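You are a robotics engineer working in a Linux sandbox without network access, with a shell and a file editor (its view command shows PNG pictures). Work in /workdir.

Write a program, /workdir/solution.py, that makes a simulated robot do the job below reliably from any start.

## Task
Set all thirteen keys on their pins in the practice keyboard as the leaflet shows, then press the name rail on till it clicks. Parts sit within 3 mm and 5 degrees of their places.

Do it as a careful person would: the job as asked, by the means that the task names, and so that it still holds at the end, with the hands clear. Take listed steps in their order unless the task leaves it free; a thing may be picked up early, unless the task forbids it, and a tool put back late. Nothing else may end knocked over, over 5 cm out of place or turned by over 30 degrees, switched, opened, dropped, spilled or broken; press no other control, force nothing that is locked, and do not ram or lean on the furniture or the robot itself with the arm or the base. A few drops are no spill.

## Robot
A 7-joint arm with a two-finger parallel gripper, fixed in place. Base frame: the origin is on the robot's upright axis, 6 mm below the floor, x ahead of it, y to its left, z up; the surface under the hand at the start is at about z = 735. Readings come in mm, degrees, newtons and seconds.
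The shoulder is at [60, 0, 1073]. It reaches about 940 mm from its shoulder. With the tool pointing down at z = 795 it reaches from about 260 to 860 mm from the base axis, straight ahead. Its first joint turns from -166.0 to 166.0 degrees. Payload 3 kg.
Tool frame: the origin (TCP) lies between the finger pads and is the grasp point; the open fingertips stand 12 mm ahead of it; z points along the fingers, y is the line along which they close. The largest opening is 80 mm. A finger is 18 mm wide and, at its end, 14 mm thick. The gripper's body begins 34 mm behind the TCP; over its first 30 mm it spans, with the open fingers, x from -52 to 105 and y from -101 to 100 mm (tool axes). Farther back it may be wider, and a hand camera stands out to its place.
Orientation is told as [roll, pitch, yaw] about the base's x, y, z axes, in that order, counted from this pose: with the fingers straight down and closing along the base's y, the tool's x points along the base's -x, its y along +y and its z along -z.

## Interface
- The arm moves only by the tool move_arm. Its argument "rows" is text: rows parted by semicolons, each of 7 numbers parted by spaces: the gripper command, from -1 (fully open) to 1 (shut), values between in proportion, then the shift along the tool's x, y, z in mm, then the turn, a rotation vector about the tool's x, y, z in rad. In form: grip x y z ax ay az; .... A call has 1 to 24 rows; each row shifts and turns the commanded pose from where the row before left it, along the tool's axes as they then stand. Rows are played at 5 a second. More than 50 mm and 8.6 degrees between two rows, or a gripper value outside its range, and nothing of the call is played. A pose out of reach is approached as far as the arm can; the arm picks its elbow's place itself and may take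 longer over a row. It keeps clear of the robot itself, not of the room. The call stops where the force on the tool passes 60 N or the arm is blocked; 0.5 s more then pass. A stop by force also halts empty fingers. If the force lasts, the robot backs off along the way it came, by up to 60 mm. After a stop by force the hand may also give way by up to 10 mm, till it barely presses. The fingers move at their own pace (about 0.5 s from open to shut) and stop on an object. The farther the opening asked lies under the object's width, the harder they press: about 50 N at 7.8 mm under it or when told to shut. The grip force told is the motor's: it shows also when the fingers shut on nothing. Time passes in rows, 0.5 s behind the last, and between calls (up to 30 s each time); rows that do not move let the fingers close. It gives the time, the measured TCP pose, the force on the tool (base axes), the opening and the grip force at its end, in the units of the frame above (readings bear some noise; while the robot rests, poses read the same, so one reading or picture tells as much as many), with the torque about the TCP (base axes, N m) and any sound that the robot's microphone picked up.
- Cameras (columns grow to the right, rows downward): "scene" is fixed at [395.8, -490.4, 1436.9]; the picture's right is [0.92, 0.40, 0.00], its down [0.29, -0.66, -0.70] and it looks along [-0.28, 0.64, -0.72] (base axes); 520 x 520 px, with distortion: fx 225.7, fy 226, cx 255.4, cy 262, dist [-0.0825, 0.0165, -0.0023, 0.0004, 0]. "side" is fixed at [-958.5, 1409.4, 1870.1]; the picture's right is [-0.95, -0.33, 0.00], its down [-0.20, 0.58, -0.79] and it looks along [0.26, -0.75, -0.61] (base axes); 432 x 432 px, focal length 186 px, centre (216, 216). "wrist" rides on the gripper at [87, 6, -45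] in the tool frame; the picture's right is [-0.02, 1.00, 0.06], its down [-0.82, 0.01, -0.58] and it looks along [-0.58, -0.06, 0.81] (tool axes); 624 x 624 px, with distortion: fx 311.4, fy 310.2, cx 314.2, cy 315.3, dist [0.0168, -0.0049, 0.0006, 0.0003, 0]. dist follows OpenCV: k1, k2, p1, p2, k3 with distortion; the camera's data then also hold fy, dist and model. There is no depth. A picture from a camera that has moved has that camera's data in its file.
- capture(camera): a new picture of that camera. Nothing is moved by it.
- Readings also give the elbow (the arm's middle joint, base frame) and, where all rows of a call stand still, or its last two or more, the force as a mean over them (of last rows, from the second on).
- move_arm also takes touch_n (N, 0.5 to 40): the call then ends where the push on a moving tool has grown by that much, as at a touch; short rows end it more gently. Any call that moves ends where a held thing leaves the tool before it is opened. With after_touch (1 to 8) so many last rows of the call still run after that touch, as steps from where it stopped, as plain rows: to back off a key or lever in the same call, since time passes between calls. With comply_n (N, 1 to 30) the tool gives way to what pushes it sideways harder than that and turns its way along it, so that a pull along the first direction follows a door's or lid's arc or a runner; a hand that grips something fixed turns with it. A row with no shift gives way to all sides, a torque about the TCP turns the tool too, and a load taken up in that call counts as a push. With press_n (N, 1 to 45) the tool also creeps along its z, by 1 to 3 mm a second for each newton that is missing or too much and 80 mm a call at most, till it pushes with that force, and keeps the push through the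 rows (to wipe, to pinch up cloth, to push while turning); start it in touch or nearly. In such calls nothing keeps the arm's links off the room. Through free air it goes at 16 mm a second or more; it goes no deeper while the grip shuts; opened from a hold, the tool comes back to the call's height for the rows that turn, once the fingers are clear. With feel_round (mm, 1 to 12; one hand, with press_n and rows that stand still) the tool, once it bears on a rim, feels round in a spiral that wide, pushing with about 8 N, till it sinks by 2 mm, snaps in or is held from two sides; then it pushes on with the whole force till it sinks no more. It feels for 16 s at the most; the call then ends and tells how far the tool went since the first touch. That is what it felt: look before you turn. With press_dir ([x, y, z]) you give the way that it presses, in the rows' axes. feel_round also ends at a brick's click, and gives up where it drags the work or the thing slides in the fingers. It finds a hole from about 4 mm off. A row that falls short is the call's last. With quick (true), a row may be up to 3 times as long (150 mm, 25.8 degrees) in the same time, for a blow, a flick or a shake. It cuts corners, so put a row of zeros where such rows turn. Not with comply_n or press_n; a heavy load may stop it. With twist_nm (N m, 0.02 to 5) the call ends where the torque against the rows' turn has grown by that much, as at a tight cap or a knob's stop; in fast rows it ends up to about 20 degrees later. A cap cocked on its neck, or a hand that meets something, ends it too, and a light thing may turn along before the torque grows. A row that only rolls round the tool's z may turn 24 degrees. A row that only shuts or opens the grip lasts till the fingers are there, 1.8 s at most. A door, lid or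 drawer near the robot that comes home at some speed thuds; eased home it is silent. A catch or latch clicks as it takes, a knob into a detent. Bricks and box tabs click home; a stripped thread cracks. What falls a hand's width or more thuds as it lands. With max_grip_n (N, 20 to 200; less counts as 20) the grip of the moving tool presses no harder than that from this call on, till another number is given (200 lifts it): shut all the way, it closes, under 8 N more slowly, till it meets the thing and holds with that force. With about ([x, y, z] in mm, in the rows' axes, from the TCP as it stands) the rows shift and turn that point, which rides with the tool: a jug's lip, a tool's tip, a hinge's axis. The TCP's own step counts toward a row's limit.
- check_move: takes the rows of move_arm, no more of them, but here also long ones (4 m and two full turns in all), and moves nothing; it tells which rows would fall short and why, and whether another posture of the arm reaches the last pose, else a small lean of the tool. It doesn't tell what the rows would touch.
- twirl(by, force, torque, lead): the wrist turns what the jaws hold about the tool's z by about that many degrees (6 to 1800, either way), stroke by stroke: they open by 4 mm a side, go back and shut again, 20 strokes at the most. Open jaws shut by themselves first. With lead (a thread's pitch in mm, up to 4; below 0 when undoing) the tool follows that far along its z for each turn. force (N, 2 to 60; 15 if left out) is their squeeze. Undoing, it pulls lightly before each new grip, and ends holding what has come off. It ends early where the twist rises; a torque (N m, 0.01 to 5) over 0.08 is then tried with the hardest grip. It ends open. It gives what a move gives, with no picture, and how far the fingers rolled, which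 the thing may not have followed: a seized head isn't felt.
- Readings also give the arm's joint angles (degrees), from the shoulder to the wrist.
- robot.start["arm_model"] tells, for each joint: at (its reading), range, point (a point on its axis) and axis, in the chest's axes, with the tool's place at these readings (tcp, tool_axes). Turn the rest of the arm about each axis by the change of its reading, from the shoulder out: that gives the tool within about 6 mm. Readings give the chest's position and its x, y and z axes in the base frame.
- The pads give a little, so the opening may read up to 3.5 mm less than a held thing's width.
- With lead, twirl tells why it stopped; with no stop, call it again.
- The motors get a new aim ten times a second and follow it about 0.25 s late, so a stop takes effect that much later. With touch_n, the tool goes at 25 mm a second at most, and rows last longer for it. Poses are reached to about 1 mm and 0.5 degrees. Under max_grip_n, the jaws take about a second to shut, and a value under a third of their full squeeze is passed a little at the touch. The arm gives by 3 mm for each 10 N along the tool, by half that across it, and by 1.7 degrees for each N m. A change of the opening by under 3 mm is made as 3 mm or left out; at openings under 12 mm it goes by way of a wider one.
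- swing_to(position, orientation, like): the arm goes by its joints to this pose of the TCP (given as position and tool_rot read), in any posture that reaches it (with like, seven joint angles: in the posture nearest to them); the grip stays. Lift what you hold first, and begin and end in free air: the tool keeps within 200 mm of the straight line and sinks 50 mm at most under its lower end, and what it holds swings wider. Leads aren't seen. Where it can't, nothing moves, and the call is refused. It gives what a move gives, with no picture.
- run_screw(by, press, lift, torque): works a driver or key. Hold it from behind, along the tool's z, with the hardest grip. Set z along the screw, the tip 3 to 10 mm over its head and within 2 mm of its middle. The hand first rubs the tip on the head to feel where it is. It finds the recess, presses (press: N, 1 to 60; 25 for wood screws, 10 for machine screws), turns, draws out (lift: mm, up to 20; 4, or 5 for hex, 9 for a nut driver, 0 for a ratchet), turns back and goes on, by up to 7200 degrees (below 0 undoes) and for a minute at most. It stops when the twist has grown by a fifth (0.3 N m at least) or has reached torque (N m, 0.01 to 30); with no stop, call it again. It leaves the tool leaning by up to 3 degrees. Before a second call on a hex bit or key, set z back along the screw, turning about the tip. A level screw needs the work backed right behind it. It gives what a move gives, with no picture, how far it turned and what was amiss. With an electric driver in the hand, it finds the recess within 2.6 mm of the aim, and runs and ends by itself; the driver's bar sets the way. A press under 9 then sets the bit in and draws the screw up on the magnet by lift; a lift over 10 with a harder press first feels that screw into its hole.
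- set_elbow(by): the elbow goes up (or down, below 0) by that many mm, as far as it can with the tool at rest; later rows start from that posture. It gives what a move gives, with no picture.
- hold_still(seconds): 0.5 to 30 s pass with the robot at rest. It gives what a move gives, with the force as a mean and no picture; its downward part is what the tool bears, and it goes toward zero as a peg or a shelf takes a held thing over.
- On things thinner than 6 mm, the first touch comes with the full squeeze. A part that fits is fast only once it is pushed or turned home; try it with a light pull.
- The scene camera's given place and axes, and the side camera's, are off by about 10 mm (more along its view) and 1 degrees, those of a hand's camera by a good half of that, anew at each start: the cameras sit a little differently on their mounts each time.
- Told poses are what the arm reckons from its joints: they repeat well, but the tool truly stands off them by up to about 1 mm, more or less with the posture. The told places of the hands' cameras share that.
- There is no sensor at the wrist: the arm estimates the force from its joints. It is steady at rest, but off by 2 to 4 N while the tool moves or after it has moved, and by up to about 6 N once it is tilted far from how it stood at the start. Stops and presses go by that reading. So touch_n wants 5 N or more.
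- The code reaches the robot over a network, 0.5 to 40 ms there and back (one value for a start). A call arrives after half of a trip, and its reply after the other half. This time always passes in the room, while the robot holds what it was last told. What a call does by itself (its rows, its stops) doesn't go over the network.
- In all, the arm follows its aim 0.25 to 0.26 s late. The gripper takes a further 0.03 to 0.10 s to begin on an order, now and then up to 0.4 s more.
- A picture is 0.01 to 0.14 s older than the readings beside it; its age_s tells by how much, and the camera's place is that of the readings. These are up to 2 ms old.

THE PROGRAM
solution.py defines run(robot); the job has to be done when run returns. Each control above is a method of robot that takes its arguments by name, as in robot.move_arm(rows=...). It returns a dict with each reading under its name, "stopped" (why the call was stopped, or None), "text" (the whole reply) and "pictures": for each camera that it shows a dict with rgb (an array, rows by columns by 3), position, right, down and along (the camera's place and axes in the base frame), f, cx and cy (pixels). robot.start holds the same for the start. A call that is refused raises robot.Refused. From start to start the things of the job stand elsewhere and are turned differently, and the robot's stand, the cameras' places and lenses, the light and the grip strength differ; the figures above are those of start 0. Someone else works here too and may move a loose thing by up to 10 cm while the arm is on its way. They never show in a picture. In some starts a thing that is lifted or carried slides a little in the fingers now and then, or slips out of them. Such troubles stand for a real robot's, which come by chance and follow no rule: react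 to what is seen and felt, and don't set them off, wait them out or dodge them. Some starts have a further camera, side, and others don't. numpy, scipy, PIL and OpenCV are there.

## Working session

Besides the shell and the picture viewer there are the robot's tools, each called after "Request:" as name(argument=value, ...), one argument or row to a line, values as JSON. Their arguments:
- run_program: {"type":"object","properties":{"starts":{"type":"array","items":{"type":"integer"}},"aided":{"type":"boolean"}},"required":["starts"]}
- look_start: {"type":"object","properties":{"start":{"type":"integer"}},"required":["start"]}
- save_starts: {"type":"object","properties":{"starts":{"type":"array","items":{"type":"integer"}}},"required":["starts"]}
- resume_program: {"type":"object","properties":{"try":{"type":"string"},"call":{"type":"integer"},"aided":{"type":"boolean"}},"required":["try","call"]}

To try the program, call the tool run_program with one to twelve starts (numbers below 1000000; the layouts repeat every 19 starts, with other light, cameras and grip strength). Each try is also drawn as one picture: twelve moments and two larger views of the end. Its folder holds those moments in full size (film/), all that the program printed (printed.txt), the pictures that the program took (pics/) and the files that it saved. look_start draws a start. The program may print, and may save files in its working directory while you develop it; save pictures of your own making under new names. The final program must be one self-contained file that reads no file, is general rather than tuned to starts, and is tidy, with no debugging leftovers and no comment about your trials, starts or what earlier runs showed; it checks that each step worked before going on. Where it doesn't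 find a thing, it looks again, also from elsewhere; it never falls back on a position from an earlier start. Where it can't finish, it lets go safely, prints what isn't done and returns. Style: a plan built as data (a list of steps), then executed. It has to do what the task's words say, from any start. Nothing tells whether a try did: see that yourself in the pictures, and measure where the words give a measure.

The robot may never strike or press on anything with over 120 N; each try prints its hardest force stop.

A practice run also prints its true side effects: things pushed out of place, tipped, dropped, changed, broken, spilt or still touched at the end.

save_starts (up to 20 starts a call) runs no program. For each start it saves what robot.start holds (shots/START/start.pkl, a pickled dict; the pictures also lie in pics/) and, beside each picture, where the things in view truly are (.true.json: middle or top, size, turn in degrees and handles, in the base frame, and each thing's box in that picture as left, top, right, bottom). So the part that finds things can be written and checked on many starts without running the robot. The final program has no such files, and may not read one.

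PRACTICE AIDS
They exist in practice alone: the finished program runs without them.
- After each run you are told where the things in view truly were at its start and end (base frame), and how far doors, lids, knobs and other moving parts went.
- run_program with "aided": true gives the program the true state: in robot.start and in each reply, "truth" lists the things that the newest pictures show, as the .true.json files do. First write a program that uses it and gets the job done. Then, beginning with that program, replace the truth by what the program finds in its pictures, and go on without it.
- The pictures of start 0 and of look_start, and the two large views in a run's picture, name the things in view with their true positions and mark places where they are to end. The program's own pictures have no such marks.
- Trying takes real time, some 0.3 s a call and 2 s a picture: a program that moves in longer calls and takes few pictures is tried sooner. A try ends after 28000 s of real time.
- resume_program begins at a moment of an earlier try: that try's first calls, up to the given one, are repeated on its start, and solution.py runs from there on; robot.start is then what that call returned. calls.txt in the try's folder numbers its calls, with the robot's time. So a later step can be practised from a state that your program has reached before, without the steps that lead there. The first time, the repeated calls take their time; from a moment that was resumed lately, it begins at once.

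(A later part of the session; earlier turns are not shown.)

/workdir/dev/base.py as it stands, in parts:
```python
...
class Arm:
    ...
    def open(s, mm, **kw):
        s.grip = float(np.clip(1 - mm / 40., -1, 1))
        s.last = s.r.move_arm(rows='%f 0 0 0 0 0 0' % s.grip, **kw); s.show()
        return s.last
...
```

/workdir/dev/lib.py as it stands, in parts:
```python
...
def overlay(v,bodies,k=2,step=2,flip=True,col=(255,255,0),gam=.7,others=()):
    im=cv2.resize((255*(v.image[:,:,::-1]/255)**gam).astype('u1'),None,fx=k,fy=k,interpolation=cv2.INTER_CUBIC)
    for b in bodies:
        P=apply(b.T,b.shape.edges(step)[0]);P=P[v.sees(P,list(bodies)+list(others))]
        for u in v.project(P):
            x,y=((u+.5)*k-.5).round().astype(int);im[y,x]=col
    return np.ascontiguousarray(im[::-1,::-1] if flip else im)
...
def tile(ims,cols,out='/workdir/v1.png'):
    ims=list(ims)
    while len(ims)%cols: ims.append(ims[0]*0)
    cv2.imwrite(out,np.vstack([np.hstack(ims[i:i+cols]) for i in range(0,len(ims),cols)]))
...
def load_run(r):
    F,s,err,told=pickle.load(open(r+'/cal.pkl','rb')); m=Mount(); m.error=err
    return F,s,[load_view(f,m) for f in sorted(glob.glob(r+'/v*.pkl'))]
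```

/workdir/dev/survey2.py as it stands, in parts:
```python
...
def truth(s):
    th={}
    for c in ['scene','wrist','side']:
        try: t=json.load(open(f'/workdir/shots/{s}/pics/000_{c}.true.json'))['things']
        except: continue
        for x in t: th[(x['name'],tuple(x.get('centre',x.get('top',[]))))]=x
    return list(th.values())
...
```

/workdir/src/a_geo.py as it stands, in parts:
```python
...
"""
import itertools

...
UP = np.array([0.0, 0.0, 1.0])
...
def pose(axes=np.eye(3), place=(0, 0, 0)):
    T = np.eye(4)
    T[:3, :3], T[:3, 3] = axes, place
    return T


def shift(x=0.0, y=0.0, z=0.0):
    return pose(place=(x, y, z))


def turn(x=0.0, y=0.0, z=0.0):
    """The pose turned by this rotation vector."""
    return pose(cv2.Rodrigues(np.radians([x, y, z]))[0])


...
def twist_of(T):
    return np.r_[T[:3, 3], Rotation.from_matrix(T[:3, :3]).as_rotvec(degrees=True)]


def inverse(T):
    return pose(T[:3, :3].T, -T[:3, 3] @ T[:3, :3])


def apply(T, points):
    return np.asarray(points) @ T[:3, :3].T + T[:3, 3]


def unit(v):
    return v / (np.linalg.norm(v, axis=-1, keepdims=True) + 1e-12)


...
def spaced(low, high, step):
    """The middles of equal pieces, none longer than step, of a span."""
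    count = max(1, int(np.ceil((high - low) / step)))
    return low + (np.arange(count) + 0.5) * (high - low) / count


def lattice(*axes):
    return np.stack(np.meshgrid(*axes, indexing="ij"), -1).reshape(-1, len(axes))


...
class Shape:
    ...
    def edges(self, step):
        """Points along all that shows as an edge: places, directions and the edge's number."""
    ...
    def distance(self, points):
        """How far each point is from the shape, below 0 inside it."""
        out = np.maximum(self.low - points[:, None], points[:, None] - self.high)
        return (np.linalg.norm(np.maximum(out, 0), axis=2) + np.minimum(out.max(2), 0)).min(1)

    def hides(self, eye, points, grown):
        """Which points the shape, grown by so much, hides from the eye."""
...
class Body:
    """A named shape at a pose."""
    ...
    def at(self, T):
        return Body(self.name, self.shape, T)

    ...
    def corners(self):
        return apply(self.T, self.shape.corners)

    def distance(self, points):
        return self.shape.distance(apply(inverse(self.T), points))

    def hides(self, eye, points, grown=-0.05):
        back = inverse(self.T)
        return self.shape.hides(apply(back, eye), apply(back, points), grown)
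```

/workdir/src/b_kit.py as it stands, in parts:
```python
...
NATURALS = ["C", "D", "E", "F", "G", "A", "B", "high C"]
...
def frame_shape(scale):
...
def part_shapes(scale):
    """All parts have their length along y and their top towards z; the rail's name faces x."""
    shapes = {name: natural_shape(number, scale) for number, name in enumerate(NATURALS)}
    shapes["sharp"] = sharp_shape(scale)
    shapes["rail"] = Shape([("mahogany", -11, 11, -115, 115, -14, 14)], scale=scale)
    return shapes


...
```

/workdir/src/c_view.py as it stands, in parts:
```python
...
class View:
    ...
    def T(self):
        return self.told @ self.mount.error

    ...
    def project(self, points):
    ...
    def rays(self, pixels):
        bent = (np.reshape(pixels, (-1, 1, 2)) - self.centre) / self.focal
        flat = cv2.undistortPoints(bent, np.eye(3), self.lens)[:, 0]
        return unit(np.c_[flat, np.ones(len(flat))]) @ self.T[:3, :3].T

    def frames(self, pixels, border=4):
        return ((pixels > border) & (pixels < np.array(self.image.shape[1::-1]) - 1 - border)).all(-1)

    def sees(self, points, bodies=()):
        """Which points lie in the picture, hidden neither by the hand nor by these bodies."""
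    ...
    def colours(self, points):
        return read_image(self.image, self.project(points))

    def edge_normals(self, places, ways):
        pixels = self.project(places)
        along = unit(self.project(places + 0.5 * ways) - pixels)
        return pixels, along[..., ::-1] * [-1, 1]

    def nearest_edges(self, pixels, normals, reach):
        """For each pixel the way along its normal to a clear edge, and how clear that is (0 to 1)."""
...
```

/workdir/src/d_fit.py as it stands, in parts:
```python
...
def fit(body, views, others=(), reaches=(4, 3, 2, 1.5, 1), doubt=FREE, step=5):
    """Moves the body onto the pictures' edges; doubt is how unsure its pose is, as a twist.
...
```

View /workdir/v1.png

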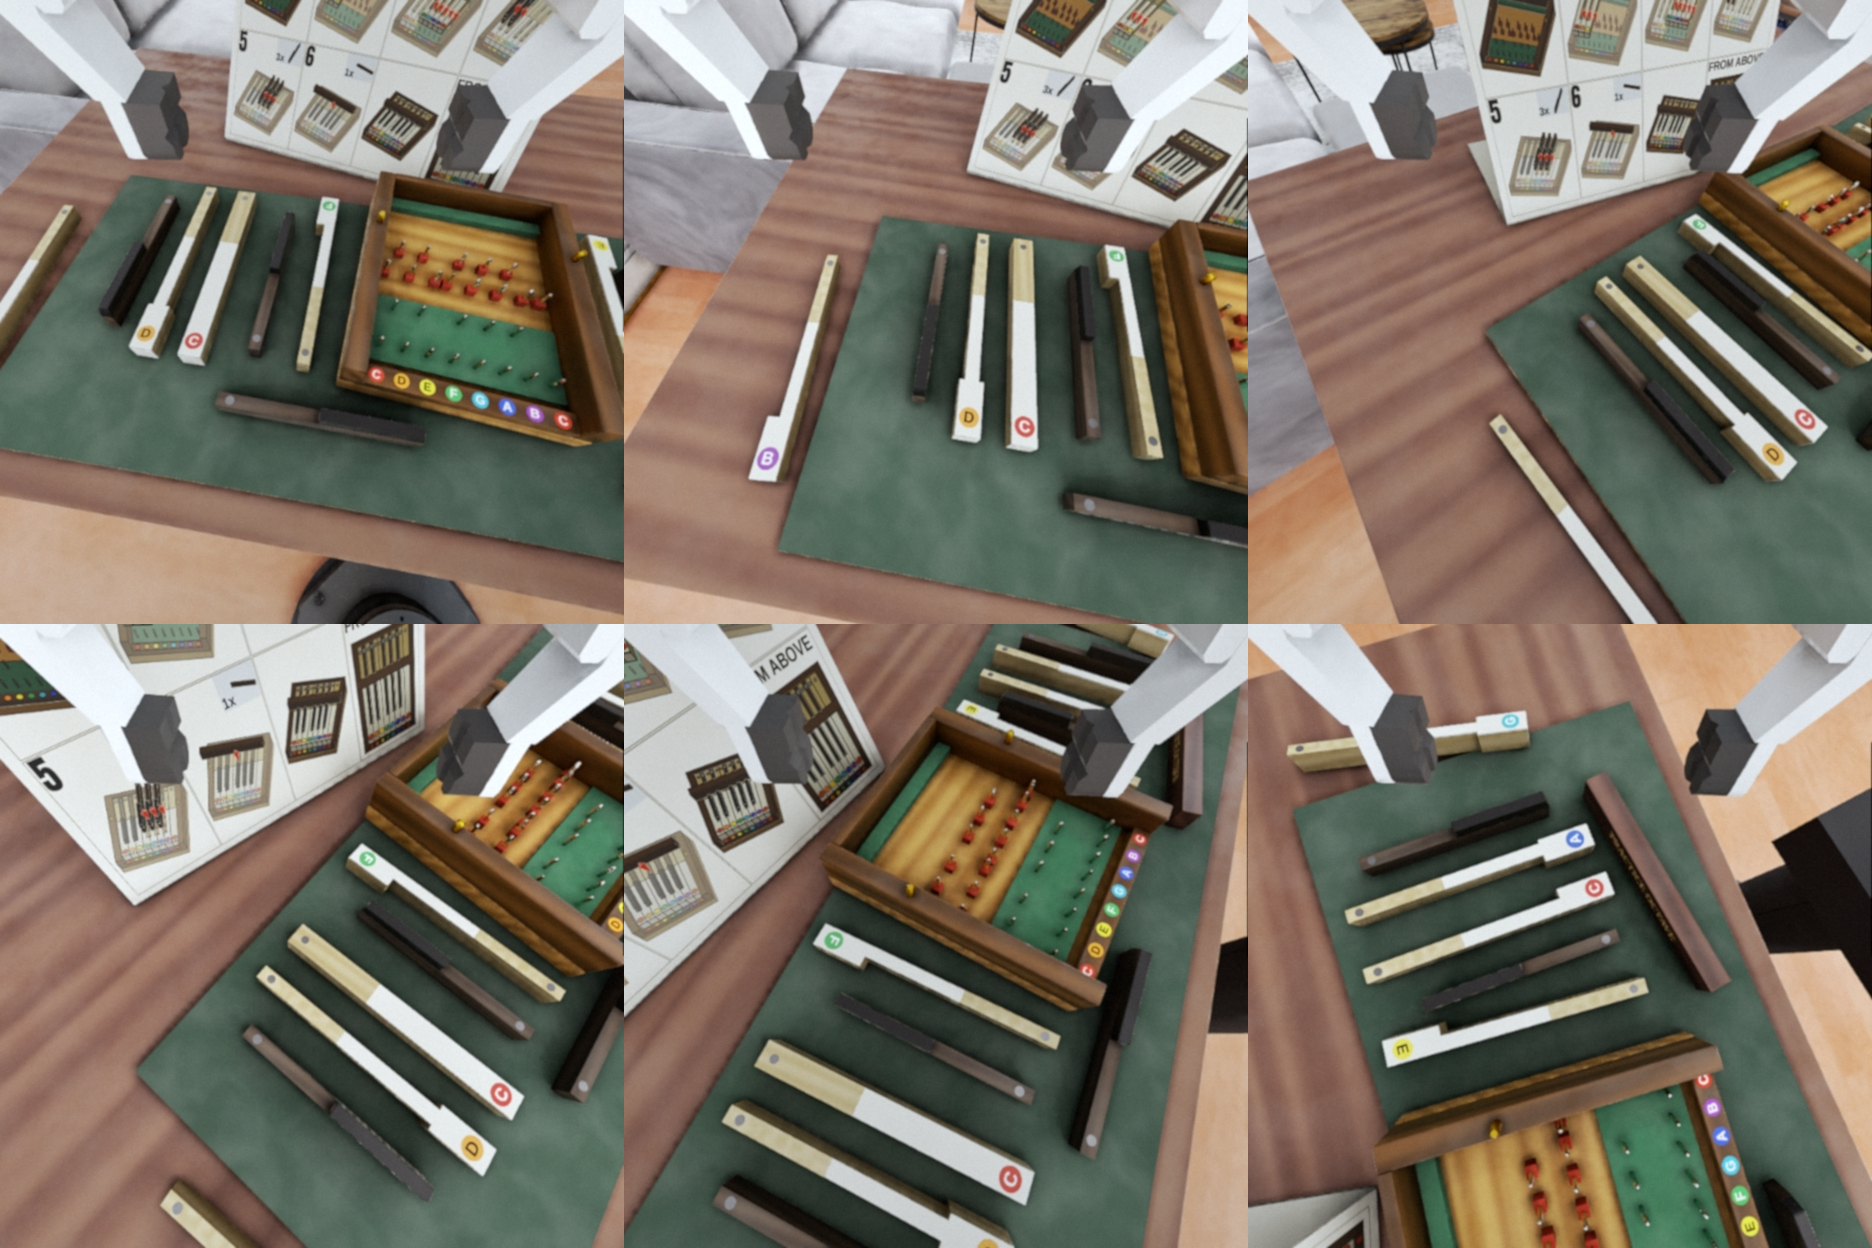

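```bash
cd /workdir && cat >> dev/lib.py <<'EOF'
NAMES={'red':'C','orange':'D','yellow':'E','green':'F','teal':'G','blue':'A','purple':'B','wide':'high C','sharp':'sharp','name':'rail'}
def true_bodies(th,s):
    sh=part_shapes(s);out=[]
    for x in th:
        n=NAMES.get(x['name'].split()[0])
        if n:
            b=Body(n,sh[n],shift(*x['centre'])@turn(z=x['yaw']-(90 if n=='rail' else 0)));b.tilt=x['tilt'];out.append(b)
    return out
EOF
cat > dev/t3.py <<'EOF'
exec(open('/workdir/dev/lib.py').read())
print(truth(9)[3])
for st in (4,8,9,10,12,14):
    F,s,V=load_run('/workdir/runs/009_start%d'%st)
    fr=Body('frame',frame_shape(s),F)
    B=[b for b in true_bodies(truth(st),s) if not b.tilt]
    out={}
    sh=[]
    for b in B:
        c,share=fit(b,V[-10:],[fr]+[o for o in B if o is not b])
        sh.append('%s %.2f %s'%(b.name,share,twist_of(inverse(b.T)@c.T).round(1)))
        for p,lo,hi in zip(c.shape.paints,c.shape.low,c.shape.high):
            P=apply(c.T,lattice([(lo[0]+hi[0])/2],spaced(lo[1]+25,hi[1]-20,10),[hi[2]]))
            for v in V[-10:]:
                m=v.sees(P,[fr])
                if m.sum()>2: out.setdefault(p,[]).append(np.median(v.colours(P[m]),0))
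    for p,P in [('board',lattice([-130,130],[-150,150],[0])),('floor',lattice([-40,0,40],[60,70],[21])),('felt',lattice([-40,0,40],[-70,-75],[24])),('cheek',lattice([-105,105],[-70,0,100],[55]))]:
        P=apply(F,P*s)
        for v in V[-10:]:
            m=v.sees(P,[fr])
            if m.sum()>2: out.setdefault(p,[]).append(np.median(v.colours(P[m]),0))
    print('start',st,round(s,3))
    if st in (9,10): print('\n'.join(sh))
    for p,c in out.items():
        c=np.array(c);o=np.argsort(c.sum(1));print('  ',p,c[o[len(o)//20]].round(),c[o[len(o)//2]].round(),c[o[-1-len(o)//20]].round())
EOF
python3 dev/t3.py
```

```text
{'name': 'yellow dot key', 'centre': [515.0, -99.0, 748.0], 'size': [22.0, 230.0, 21.0], 'yaw': 77.0, 'tilt': 0, 'foot_top_z': [738.0, 759.0]}
start 4 0.981
   ivory [198. 197. 190.] [229. 233. 234.] [252. 255. 254.]
   wood [172. 154.  95.] [209. 195. 129.] [236. 228. 170.]
   brown [32. 28. 23.] [61. 51. 42.] [105.  87.  69.]
   black [37. 35. 36.] [54. 53. 53.] [72. 70. 74.]
   board [81. 63. 41.] [81. 63. 41.] [81. 63. 41.]
   floor [158. 102.  42.] [159. 105.  47.] [188. 134.  66.]
   felt [47. 91. 63.] [51. 98. 68.] [ 65. 121.  86.]
   cheek [85. 58. 40.] [94. 64. 44.] [120.  87.  67.]
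start 8 0.933
   ivory [239. 237. 231.] [250. 250. 250.] [255. 255. 255.]
   wood [213. 186. 129.] [228. 211. 167.] [255. 237. 181.]
   brown [37. 30. 25.] [70. 60. 53.] [130. 101.  84.]
   black [39. 37. 36.] [59. 54. 55.] [105. 102. 103.]
   board [63. 81. 61.] [63. 81. 61.] [63. 81. 61.]
   floor [156. 118.  70.] [183. 151.  90.] [199. 163.  99.]
   felt [60. 96. 72.] [ 70. 112.  85.] [ 87. 136. 104.]
   cheek [81. 62. 47.] [102.  79.  58.] [117.  91.  70.]
start 9 0.958
C 0.73 [ 0.3 -0.4  0.   0.2  0.5  0.3]
D 0.74 [ 0.5 -0.9  0.6  0.2 -0.7  0.2]
E 0.68 [-0.4  0.6  0.  -0.1 -0.2  0.1]
F 0.78 [-0.6 -0.3  0.4  0.2  1.9 -0.4]
A 0.76 [ 0.4 -0.1  0.2  0.2 -0.6  0.2]
B 0.72 [ 0.8 -0.6  0.4 -0.   1.2 -0.2]
high C 0.80 [ 0.1 -0.2  0.5  0.   0.2  0.3]
sharp 0.67 [ 0.3  0.1  0.6 -0.2 -0.3 -0.2]
sharp 0.66 [ 0.3  0.7 -0.2 -0.3 -0.3 -0.2]
sharp 0.65 [ 0.5 -0.7  0.6 -0.3  0.1  0.4]
sharp 0.66 [ 0.5  0.5 -0.3 -0.  -0.   0.2]
sharp 0.63 [-0.3 -0.8 -0.3  0.  -0.1  0.1]
rail 0.67 [-0.2 -0.1  0.1 -0.1  0.3  0.4]
   ivory [205. 209. 210.] [218. 221. 222.] [239. 245. 246.]
   wood [188. 182. 148.] [204. 196. 157.] [213. 206. 172.]
   brown [37. 31. 26.] [61. 55. 55.] [107.  93.  83.]
   black [46. 44. 45.] [53. 51. 54.] [76. 74. 75.]
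   mahogany [96. 71. 65.] [117.  95.  89.] [130. 118. 118.]
   board [60. 72. 63.] [61. 76. 66.] [61. 76. 66.]
   floor [181. 141.  77.] [185. 148.  84.] [189. 153.  85.]
   felt [ 68. 122.  89.] [ 72. 125.  94.] [ 80. 140. 105.]
   cheek [103.  74.  51.] [110.  86.  65.] [120.  92.  73.]
start 10 0.991
C 0.91 [ 0.6 -1.6  0.9 -0.1  0.1 -0.2]
D 0.90 [ 1.1  0.1  0.7 -0.   0.3 -0.2]
E 0.86 [-0.3  0.7  1.   0.2 -1.3 -0.1]
F 0.87 [-1.2  0.6  0.7  0.1  0.8 -0.5]
G 0.87 [ 0.2 -1.4  0.9  0.1 -0.3 -0.2]
A 0.90 [ 0.7 -1.5  0.8 -0.1  0.4 -0.2]
B 0.90 [ 1.7 -0.1  0.6 -0.   0.2 -0.3]
high C 0.91 [ 1.1 -0.2  0.7 -0.  -0.  -0.3]
sharp 0.79 [-1.2 -0.1  0.7  0.1  0.2 -0.3]
sharp 0.77 [-1.   1.2  0.5  0.4 -0.6  0.5]
sharp 0.85 [ 1.7  0.   0.6 -0.1  0.1 -0.2]
sharp 0.79 [ 0.6 -1.4  0.8 -0.2  0.2 -0.2]
sharp 0.72 [-0.5 -0.9  1.2  0.  -0.8 -0.2]
   ivory [179. 181. 157.] [203. 208. 185.] [217. 223. 198.]
   wood [168. 150.  97.] [181. 169. 117.] [200. 189. 135.]
   brown [11.  7.  3.] [41. 39. 36.] [117. 110.  94.]
   black [30. 27. 24.] [51. 50. 45.] [104. 103.  90.]
   board [52. 62. 49.] [52. 62. 49.] [52. 62. 49.]
   floor [134.  87.  42.] [143.  95.  50.] [163. 119.  63.]
   felt [41. 76. 42.] [47. 86. 48.] [ 67. 118.  68.]
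   cheek [73. 46. 30.] [79. 56. 41.] [106.  75.  51.]
start 12 0.97
   ivory [251. 255. 251.] [255. 254. 254.] [255. 255. 255.]
   wood [247. 228. 159.] [255. 246. 175.] [255. 254. 196.]
   brown [54. 42. 29.] [72. 66. 59.] [101.  81.  68.]
   black [65. 56. 54.] [73. 65. 62.] [82. 81. 72.]
   mahogany [149.  98.  52.] [157. 106.  63.] [162. 110.  66.]
   board [ 85. 118.  84.] [ 89. 120.  88.] [ 89. 120.  88.]
   floor [221. 163.  96.] [227. 172. 102.] [248. 185. 110.]
   felt [ 72. 137.  79.] [ 79. 145.  87.] [ 86. 157.  94.]
   cheek [130.  85.  65.] [145.  91.  69.] [150.  99.  75.]
start 14 0.959
   ivory [184. 193. 180.] [198. 207. 192.] [206. 218. 207.]
   wood [168. 157. 117.] [181. 173. 134.] [187. 183. 146.]
   brown [15. 13. 11.] [46. 42. 37.] [104.  90.  78.]
   black [30. 30. 28.] [43. 42. 42.] [74. 79. 78.]
   mahogany [75. 58. 38.] [96. 73. 46.] [105.  88.  68.]
   board [46. 59. 45.] [46. 67. 51.] [46. 67. 51.]
   floor [145. 108.  74.] [151. 124.  85.] [167. 133.  90.]
   felt [51. 87. 53.] [ 59. 100.  61.] [ 64. 109.  66.]
   cheek [74. 52. 43.] [90. 68. 57.] [100.  78.  68.]
```

```bash
cd /workdir && cat > src/e_find.py <<'EOF'


# ---------------------------------------------------------------- finding loose parts

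CELL = np.array([1.5, 2.0, 2.0])
LIGHT_PAINTS = ("ivory", "wood")
POSTURES = [turn(z=flip) @ turn(y=roll) for flip in (0, 180) for roll in (0, 90, 180, -90)]


def kind_of(name):
    return "natural" if name in NATURALS else name


class Sighting:
    """A view without the known bodies, and the long straight edges that are left in it."""

    def __init__(self, view, known):
        self.view, size = view, view.image.shape[1::-1]
        grid = lattice(*(np.arange(1.5, count, 4) for count in size))
        clear = view.sees(view.eye + 2000 * view.rays(grid), known).reshape(-1, (size[1] + 2) // 4).T
        clear = cv2.erode(cv2.resize(clear.astype(np.uint8), size), np.ones((7, 7))) > 0
        self.matrix = np.r_[np.c_[np.diag(view.focal), view.centre], [[0, 0, 1]]]
        self.image = cv2.undistort(np.where(clear[..., None], view.image, np.float32("nan")), self.matrix, view.lens)
        logs = (105 * np.log(1 + view.image / 25)).astype(np.uint8)
        found = [cv2.createLineSegmentDetector().detect(logs[:, :, channel].copy())[0] for channel in (0, 1)]
        ends = np.concatenate([np.zeros((1, 1, 4))] + [f for f in found if f is not None]).reshape(-1, 2, 2)
        column, row = np.clip(ends.mean(1), 0, np.subtract(size, 1)).astype(int).T
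        keep = (np.linalg.norm(ends[:, 0] - ends[:, 1], axis=1) > 0.11 * view.focal[0]) & clear[row, column]
        self.rays = view.rays(ends).reshape(-1, 2, 3)[keep]
        self.normals, self.middles = unit(np.cross(self.rays[:, 0], self.rays[:, 1])), unit(self.rays.sum(1))

    def confirms(self, lines):
        """Which lines in space, each given by its two ends, lie on one of the edges."""
        ends = unit(lines - self.view.eye)
        on = (np.abs(ends @ self.normals.T) < 0.005).all(1)
        within = unit(ends.sum(1)) @ self.middles.T > (self.middles * self.rays[:, 0]).sum(1)
        return (on & within).any(1)

    def layers(self, origin, counts):
        """The colours that the picture gives to a block of cells, by z, y and x."""
        P = self.matrix @ (inverse(self.view.T) @ origin)[:3] * [*CELL, 1]
        return np.array([cv2.warpPerspective(self.image, np.c_[P[:, :2], P[:, 3] + k * P[:, 2]], tuple(counts[:2]),
                                             flags=cv2.INTER_LINEAR | cv2.WARP_INVERSE_MAP, borderValue=(np.nan,) * 3)
                         for k in range(counts[2])])


def lines_in_space(sightings, level):
    """Straight edges near the table that several views agree on, the surest first, each with an eye."""
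    found = []
    for own in sightings:
        lines, sources = [np.zeros((0, 2, 3))], [np.zeros(0, int)]
        for other in sightings:
            depths = (other.normals @ (other.view.eye - own.view.eye)) / (own.rays @ other.normals.T + 1e-9)
            heights = own.view.eye[2] + depths * own.rays[:, :, 2:] - level
            i, j = np.nonzero(((heights > -4) & (heights < 110) & (depths > 0) & (depths < 560)).all(1)
                              & (np.abs(own.normals @ other.normals.T) < 0.985))
            lines.append(own.view.eye + depths[i, :, j][..., None] * own.rays[i])
            sources.append(i)
        lines, sources = np.concatenate(lines), np.concatenate(sources)
        lengths = np.linalg.norm(lines[:, 1] - lines[:, 0], axis=1)
        slopes = np.abs(lines[:, 1, 2] - lines[:, 0, 2]) / lengths
        keep = (lengths > 40) & (lengths < 255) & (slopes < 0.5)
        lines, sources, lengths, slopes = lines[keep], sources[keep], lengths[keep], slopes[keep]
        votes = sum(other.confirms(lines) for other in sightings)
        worth = (votes + lengths / 150 - np.minimum(20 * slopes, 1)
                 - np.minimum(np.abs(lines[:, :, 2].mean(1) - level - 22) / 25, 1))
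        for source in np.unique(sources[votes > 1]):
            best = np.where((sources == source) & (votes > 1), worth, -9).argmax()
            found.append((worth[best], lines[best], own.view.eye))
    return [entry[1:] for entry in sorted(found, key=lambda entry: -entry[0])]


def evidence(sightings, origin, counts, grey):
    """For each cell of a block, how much it looks like an edge along y, an edge along x, and light."""
    total, seen = 0, 0
    for sighting in sightings:
        colours = sighting.layers(origin, counts)
        bright = colours @ np.float32([1 / 3] * 3)
        marks = []
        for axis in (2, 1):
            change = np.roll(colours, 1, axis) - np.roll(colours, -1, axis)
            contrast = (change * change) @ np.float32([1, 1, 1]) / (17 + bright) ** 2
            marks.append(contrast / (contrast + 0.06))
        marks = np.array([*marks, np.tanh(3 * np.log((bright + 1) / np.float32(grey)))])
        valid = np.isfinite(marks)
        total, seen = total + np.where(valid, marks, 0), seen + valid.astype(np.float32)
    return total / np.maximum(seen, 2)


@functools.lru_cache(None)
def stencil(shape, posture):
    """What the shape, lying so, asks of a block's evidence: rows of (mark, z, y, x), and weights."""
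    body = Body("", shape, POSTURES[posture])
    places, ways, _ = shape.edges(12)
    places, ways = apply(body.T, places), np.abs(ways @ body.T[:3, :3].T)
    upper = (body.distance(places + UP) > 0.5) & ~body.hides(1000 * UP, places + UP) & (ways[:, 2] < 0.1)
    places, crosswise = places[upper], (ways[upper, 0] > ways[upper, 1]).astype(int)
    weights = np.array([0.55, 0.45])[crosswise] / np.bincount(crosswise)[crosswise]
    faces, lightness = upper_faces(body, 40)
    cells = np.round((np.r_[places, faces] - body.corners.min(0)) / CELL).astype(int)
    return (np.c_[np.r_[crosswise, np.full(len(faces), 2)], cells[:, ::-1]],
            np.r_[weights, 0.15 * lightness / len(faces)])


def upper_faces(body, step):
    """Points along the middle of the faces that lie uppermost, with 1 for light paint, -1 for dark."""
    up = np.argmax(np.abs(body.T[2, :3]) * [1, 0, 1])
    points, lightness = [], []
    for paint, low, high in zip(body.shape.paints, body.shape.low, body.shape.high):
        for y in spaced(max(low[1], body.shape.least[1] + 28), min(high[1], body.shape.most[1] - 20), step):
            point = np.array([low[0] + high[0], 2 * y, low[2] + high[2]]) / 2
            point[up] = high[up] if body.T[2, up] > 0 else low[up]
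            points.append(point)
            lightness.append(1 if paint in LIGHT_PAINTS else -1)
    return apply(body.T, points), np.array(lightness)


def guesses_along(line, sightings, shapes, grey):
    """The likeliest ways for a part to lie along this line."""
    along = line[1] - line[0]
    across = unit(np.cross(along, UP))
    half = np.array([33, 250 - np.linalg.norm(along) / 2, 38])
    origin = pose(np.c_[across, unit(along), np.cross(across, unit(along))], line.mean(0)) @ shift(*-half)
    counts = ((2 * half - [0, 0, 10]) / CELL).astype(int)
    near = sorted((s for s in sightings if s.view.frames(s.view.project(line)).any()),
                  key=lambda s: np.linalg.norm(s.view.eye - line.mean(0)))
    marks, guesses = evidence(near[:6], origin, counts, grey), []
    for (name, shape), posture in itertools.product(shapes.items(), range(len(POSTURES))):
        cells, weights = stencil(shape, posture)
        high, long, wide = counts[::-1] - cells[:, 1:].max(0)
        scores = sum(np.float32(weight) * marks[mark, z:z + high, y:y + long, x:x + wide]
                     for (mark, z, y, x), weight in zip(cells, weights))
        corner = CELL * np.unravel_index(scores.argmax(), scores.shape)[::-1]
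        lying = Body(name, shape, POSTURES[posture])
        guesses.append((scores.max(), lying.at(origin @ shift(*corner - lying.corners.min(0)) @ lying.T)))
    return sorted(guesses, key=lambda guess: -guess[0]), [s.view for s in near[:6]]


def proof(body, views, others):
    """How well, from 0 to 1, the pictures show the body's long edges and its cross edges."""
    places, ways, _ = body.shape.edges(4)
    long = np.abs(ways[:, 1]) > 0.999
    places, ways = apply(body.T, places), ways @ body.T[:3, :3].T
    hits, looks = np.zeros(len(places)), np.zeros(len(places))
    for view in views:
        seen = view.sees(places, [body, *others])
        if seen.any():
            gaps, clear = view.nearest_edges(*view.edge_normals(places[seen], ways[seen]), np.full(seen.sum(), 2.0))
            hits[seen] += clear * np.exp(-0.5 * gaps ** 2)
            looks[seen] += 1
    return float(np.sqrt(np.prod([hits[group].sum() / (looks[group].sum() + 0.2 * group.sum())
                                  for group in (long, ~long)])))
EOF
sed -i 's/^import itertools/import functools\nimport itertools/' src/a_geo.py
cat > dev/t4.py <<'EOF'
exec(open('/workdir/dev/lib.py').read())
st=int(sys.argv[1])
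F,s,V=load_run('/workdir/runs/009_start%d'%st);V=V[-10:]
fr=Body('frame',frame_shape(s),F);TB=true_bodies(truth(st),s)
P=apply(F,s*lattice([-40,0,40],[60,70],[21]));grey=1.05*np.median(np.concatenate([v.colours(P[v.sees(P,[fr])]).mean(1) for v in V if v.sees(P,[fr]).any()]))
t=time.time();S=[Sighting(v,[fr]) for v in V];print([len(x.rays) for x in S],time.time()-t)
L=lines_in_space(S,F[2,3]);print(len(L),time.time()-t)
sh=part_shapes(s);sh={k:sh[k] for k in ('C','D','E','high C','sharp','rail')}
got=[];tried=[]
for n,(line,eye) in enumerate(L):
    mid=line.mean(0)
    if any(b.hides(eye,np.array([2*mid-eye]),grown=5)[0] for b in got): continue
    if any(np.abs(np.cross(line-l[0],unit(l[1]-l[0]))).max()<8 and np.linalg.norm(mid-l.mean(0))<60 for l in tried): continue
    tried.append(line)
    G,W=guesses_along(line,S,sh,grey)
    R=[]
    for sc,b in G[:4]:
        if sc<.35: continue
        c,share=fit(b,W,[fr]+got,doubt=(3,3,3,2,8,2));R.append((proof(c,W,[fr]+got),sc,share,c))
    if not R: print(n,'-',round(G[0][0],2),end='; ');continue
    R.sort(key=lambda r:-r[0]);c=R[0][3]
    tb=min(TB,key=lambda b:np.linalg.norm(b.place-c.place));d=np.linalg.norm(tb.place-c.place)
    print('\n',n,' | '.join('%s %.2f c%.2f'%(r[3].name,r[0],r[1]) for r in R[:3]),'=>',(tb.name,tb.tilt,twist_of(inverse(tb.T)@c.T).round().tolist()) if d<30 else ('FALSE',apply(inverse(F),c.place).round()),'%.0fs'%(time.time()-t),end=' ')
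    if R[0][0]>.4: got.append(c)
    if len(tried)>50: break
print()
tile([overlay(v,got,k=1) for v in V[1:9:2]+V[2:9:5]],3)
EOF
python3 dev/t4.py 9
```

```text
[135, 150, 164, 170, 168, 123, 119, 101, 149, 192] 1.3522629737854004
964 2.185678005218506

 0 high C 0.64 c0.96 | high C 0.58 c0.96 | C 0.51 c0.96 => ('high C', 0, [0.0, -0.0, 1.0, 0.0, -180.0, -0.0]) 3s 
 14 rail 0.63 c0.97 | rail 0.63 c0.97 | rail 0.63 c0.97 => ('rail', 0, [-0.0, -0.0, 0.0, -0.0, -0.0, -180.0]) 3s 
 20 C 0.66 c0.93 | E 0.63 c0.97 | D 0.54 c0.88 => ('F', 0, [-1.0, -0.0, 0.0, 0.0, 1.0, -0.0]) 3s 
 23 D 0.62 c0.95 | D 0.58 c0.97 | E 0.57 c0.91 => ('A', 0, [1.0, -0.0, 0.0, 0.0, 0.0, -0.0]) 4s 
 24 D 0.64 c0.91 | D 0.62 c0.92 | C 0.54 c0.89 => ('D', 0, [0.0, -1.0, 1.0, 0.0, -1.0, 0.0]) 4s 
 77 rail 0.15 c0.53 | rail 0.15 c0.53 | rail 0.15 c0.53 => ('FALSE', array([ 228., -217.,   14.])) 5s 
 78 sharp 0.56 c0.80 | sharp 0.50 c0.81 | sharp 0.49 c0.81 => ('sharp', 0, [0.0, -1.0, 1.0, -0.0, 0.0, 0.0]) 5s 
 79 sharp 0.58 c0.82 | sharp 0.50 c0.77 | sharp 0.48 c0.77 => ('sharp', 0, [0.0, 0.0, 1.0, -0.0, -0.0, -0.0]) 5s 
 83 C 0.62 c0.96 | E 0.60 c0.91 | D 0.50 c0.87 => ('E', 0, [-0.0, 1.0, 0.0, -0.0, 180.0, -0.0]) 6s 
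 98 C 0.63 c0.96 | E 0.58 c0.96 | D 0.50 c0.88 => ('C', 0, [0.0, -0.0, 0.0, 0.0, 1.0, 0.0]) 6s 
 136 rail 0.11 c0.68 | rail 0.11 c0.68 | sharp 0.09 c0.74 => ('FALSE', array([347., 145., -19.])) 7s 
 142 rail 0.14 c0.69 | rail 0.14 c0.69 | rail 0.14 c0.69 => ('FALSE', array([ 302., -181.,  -10.])) 7s 
 182 E 0.17 c0.68 | C 0.14 c0.68 | high C 0.14 c0.68 => ('FALSE', array([-213.,  220.,  -20.])) 8s 
 185 E 0.18 c0.67 | C 0.17 c0.67 | high C 0.16 c0.67 => ('FALSE', array([-247.,  225.,  -20.])) 8s 
 192 sharp 0.58 c0.87 | sharp 0.51 c0.80 | sharp 0.49 c0.80 => ('sharp', 0, [0.0, 1.0, -0.0, -0.0, -0.0, -0.0]) 9s 
 195 sharp 0.56 c0.78 | sharp 0.47 c0.76 | sharp 0.47 c0.76 => ('sharp', 0, [-0.0, -1.0, -0.0, 0.0, 0.0, 0.0]) 9s 
 210 rail 0.30 c0.79 | rail 0.30 c0.79 | rail 0.30 c0.79 => ('FALSE', array([322.,  -1.,  13.])) 10s 
 275 sharp 0.32 c0.71 | sharp 0.31 c0.65 | sharp 0.30 c0.66 => ('FALSE', array([-52., 202.,  21.])) 10s 
 276 rail 0.18 c0.54 | rail 0.18 c0.54 | rail 0.05 c0.55 => ('FALSE', array([ 150., -195.,   -7.])) 11s 
 317 rail 0.30 c0.79 | rail 0.30 c0.79 | rail 0.30 c0.79 => ('FALSE', array([322.,  -0.,  13.])) 11s 
 331 sharp 0.18 c0.65 | sharp 0.16 c0.76 | rail 0.16 c0.63 => ('FALSE', array([-241.,   88.,    4.])) 11s 
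 335 rail 0.11 c0.63 | rail 0.11 c0.63 | rail 0.11 c0.63 => ('FALSE', array([280., 151., -11.])) 12s 
 338 E 0.16 c0.63 | C 0.14 c0.63 | high C 0.13 c0.63 => ('FALSE', array([-190.,  216.,  -19.])) 12s 
 349 rail 0.18 c0.52 | rail 0.18 c0.52 | rail 0.18 c0.52 => ('FALSE', array([-111., -248.,  -19.])) 13s 
 351 rail 0.11 c0.69 | rail 0.11 c0.69 | rail 0.11 c0.69 => ('FALSE', array([-274.,  134.,  -21.])) 13s 
 352 rail 0.19 c0.61 | rail 0.19 c0.61 | rail 0.19 c0.61 => ('FALSE', array([ 193., -191.,   -6.])) 14s 
 354 rail 0.30 c0.79 | rail 0.30 c0.79 | rail 0.30 c0.79 => ('FALSE', array([322.,  -0.,  13.])) 14s 
 362 rail 0.27 c0.83 | rail 0.27 c0.83 | rail 0.27 c0.83 => ('sharp', 0, [-16.0, -22.0, -8.0, 180.0, 0.0, -2.0]) 15s 
 382 rail 0.20 c0.57 | rail 0.20 c0.57 | rail 0.19 c0.57 => ('FALSE', array([  48., -235.,   10.])) 15s 
 389 rail 0.12 c0.74 | rail 0.12 c0.74 | rail 0.12 c0.74 => ('FALSE', array([-456.,  -44.,  -13.])) 15s 
 390 D 0.64 c0.86 | D 0.62 c0.89 | E 0.55 c0.84 => ('G', 10, [-0.0, -1.0, 0.0, -2.0, 8.0, 1.0]) 16s 
 401 rail 0.12 c0.60 | rail 0.12 c0.60 | rail 0.12 c0.59 => ('FALSE', array([ 309., -182.,   23.])) 16s 
 405 rail 0.13 c0.72 | rail 0.13 c0.72 | rail 0.13 c0.72 => ('FALSE', array([ 293., -182.,   -5.])) 17s 
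 413 E 0.53 c0.76 | C 0.49 c0.81 | D 0.47 c0.75 => ('B', 0, [2.0, -1.0, 0.0, 0.0, -1.0, -0.0]) 17s 
 419 rail 0.08 c0.59 | rail 0.08 c0.59 | sharp 0.02 c0.60 => ('FALSE', array([  94., -195.,   -6.])) 17s 
 425 rail 0.31 c0.79 | rail 0.31 c0.79 | rail 0.31 c0.79 => ('FALSE', array([322.,  -1.,  13.])) 18s 
 464 rail 0.10 c0.67 | rail 0.10 c0.67 | rail 0.10 c0.67 => ('FALSE', array([407.,  55.,   6.])) 18s 
 488 rail 0.07 c0.46 | rail 0.07 c0.46 | sharp 0.02 c0.47 => ('FALSE', array([-110., -217.,   -6.])) 19s 
 513 rail 0.13 c0.56 | rail 0.13 c0.56 | rail 0.13 c0.56 => ('FALSE', array([-161., -223.,  -13.])) 19s 
 529 rail 0.09 c0.57 | rail 0.09 c0.57 | rail 0.08 c0.57 => ('FALSE', array([-199.,  193.,  -11.])) 20s 
 537 sharp 0.11 c0.69 | rail 0.11 c0.67 | rail 0.11 c0.67 => ('FALSE', array([376., 143.,  -3.])) 20s 
 546 sharp 0.26 c0.70 | sharp 0.25 c0.70 | sharp 0.24 c0.71 => ('FALSE', array([-25., 232.,  60.])) 21s 
 557 rail 0.18 c0.67 | rail 0.18 c0.67 | rail 0.18 c0.67 => ('FALSE', array([-332.,  -34.,   58.])) 21s 
 564 high C 0.28 c0.66 | E 0.27 c0.66 | sharp 0.26 c0.66 => ('FALSE', array([-111.,  256.,   40.])) 22s 
 565 rail 0.30 c0.78 | rail 0.30 c0.78 | rail 0.30 c0.78 => ('FALSE', array([322.,  -0.,  13.])) 22s 
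 574 E 0.35 c0.90 | C 0.32 c0.85 | rail 0.19 c0.78 => ('A', 0, [6.0, -1.0, 0.0, 1.0, 178.0, -4.0]) 23s 
 579 C 0.28 c0.67 | sharp 0.28 c0.69 | sharp 0.26 c0.72 => ('FALSE', array([-99., 224.,  61.])) 23s 
 580 sharp 0.26 c0.57 | sharp 0.25 c0.60 | E 0.17 c0.55 => ('FALSE', array([-127.,  221.,   16.])) 24s 
 584 sharp 0.19 c0.65 | rail 0.19 c0.65 | rail 0.19 c0.65 => ('FALSE', array([281.,   7.,  93.])) 24s 
 585 sharp 0.28 c0.70 | sharp 0.28 c0.69 | sharp 0.25 c0.69 => ('FALSE', array([-44., 203.,  50.])) 25s 
 600 rail 0.10 c0.63 | rail 0.10 c0.63 | sharp 0.09 c0.65 => ('FALSE', array([-224.,  185.,  -24.])) 25s 
```

```bash
cd /workdir && cat > dev/t5.py <<'EOF'
exec(open('/workdir/dev/lib.py').read())
ims=[]
for st in (4,8,9,10,12,14):
    F,s,V=load_run('/workdir/runs/009_start%d'%st)
    fr=Body('frame',frame_shape(s),F);TB=true_bodies(truth(st),s)
    b=[b for b in TB if b.name=='rail'][0]
    best=max([fit(b.at(b.T@turn(z=a)@turn(y=-90 if b.tilt else 0)),V[-10:],[fr]) for a in (0,90)],key=lambda x:x[1]);b=best[0];print(st,best[1])
    for roll in (0,90,180,270):
        T=b.T@turn(y=roll);h=(14 if roll%180==0 else 11)*s
        P=apply(T,lattice(np.arange(-16,16,.4),np.arange(-120,120,.4),[h])).reshape(80,-1,3)
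        c=apply(T,lattice([0],[-105,-50,0,50,105],[h+.1]))
        q=[(v.sees(c,[fr]).mean()**3*(unit(v.eye-c[2])@T[:3,2])/np.linalg.norm(v.eye-c[2])**2) for v in V]
        v=V[int(np.argmax(q))]
        ims.append(np.pad((255*(v.colours(P)[:,:,::-1]/255)**.6*(max(q)>0)).astype('u1'),((2,2),(2,2),(0,0))))
tile(ims,2)
EOF
python3 dev/t5.py
```

```text
4 0.8392860214013864
8 0.7723328723342874
9 0.6688812600426814
10 0.780345985743664
12 0.8023811816757865
14 0.8094302521537718
```

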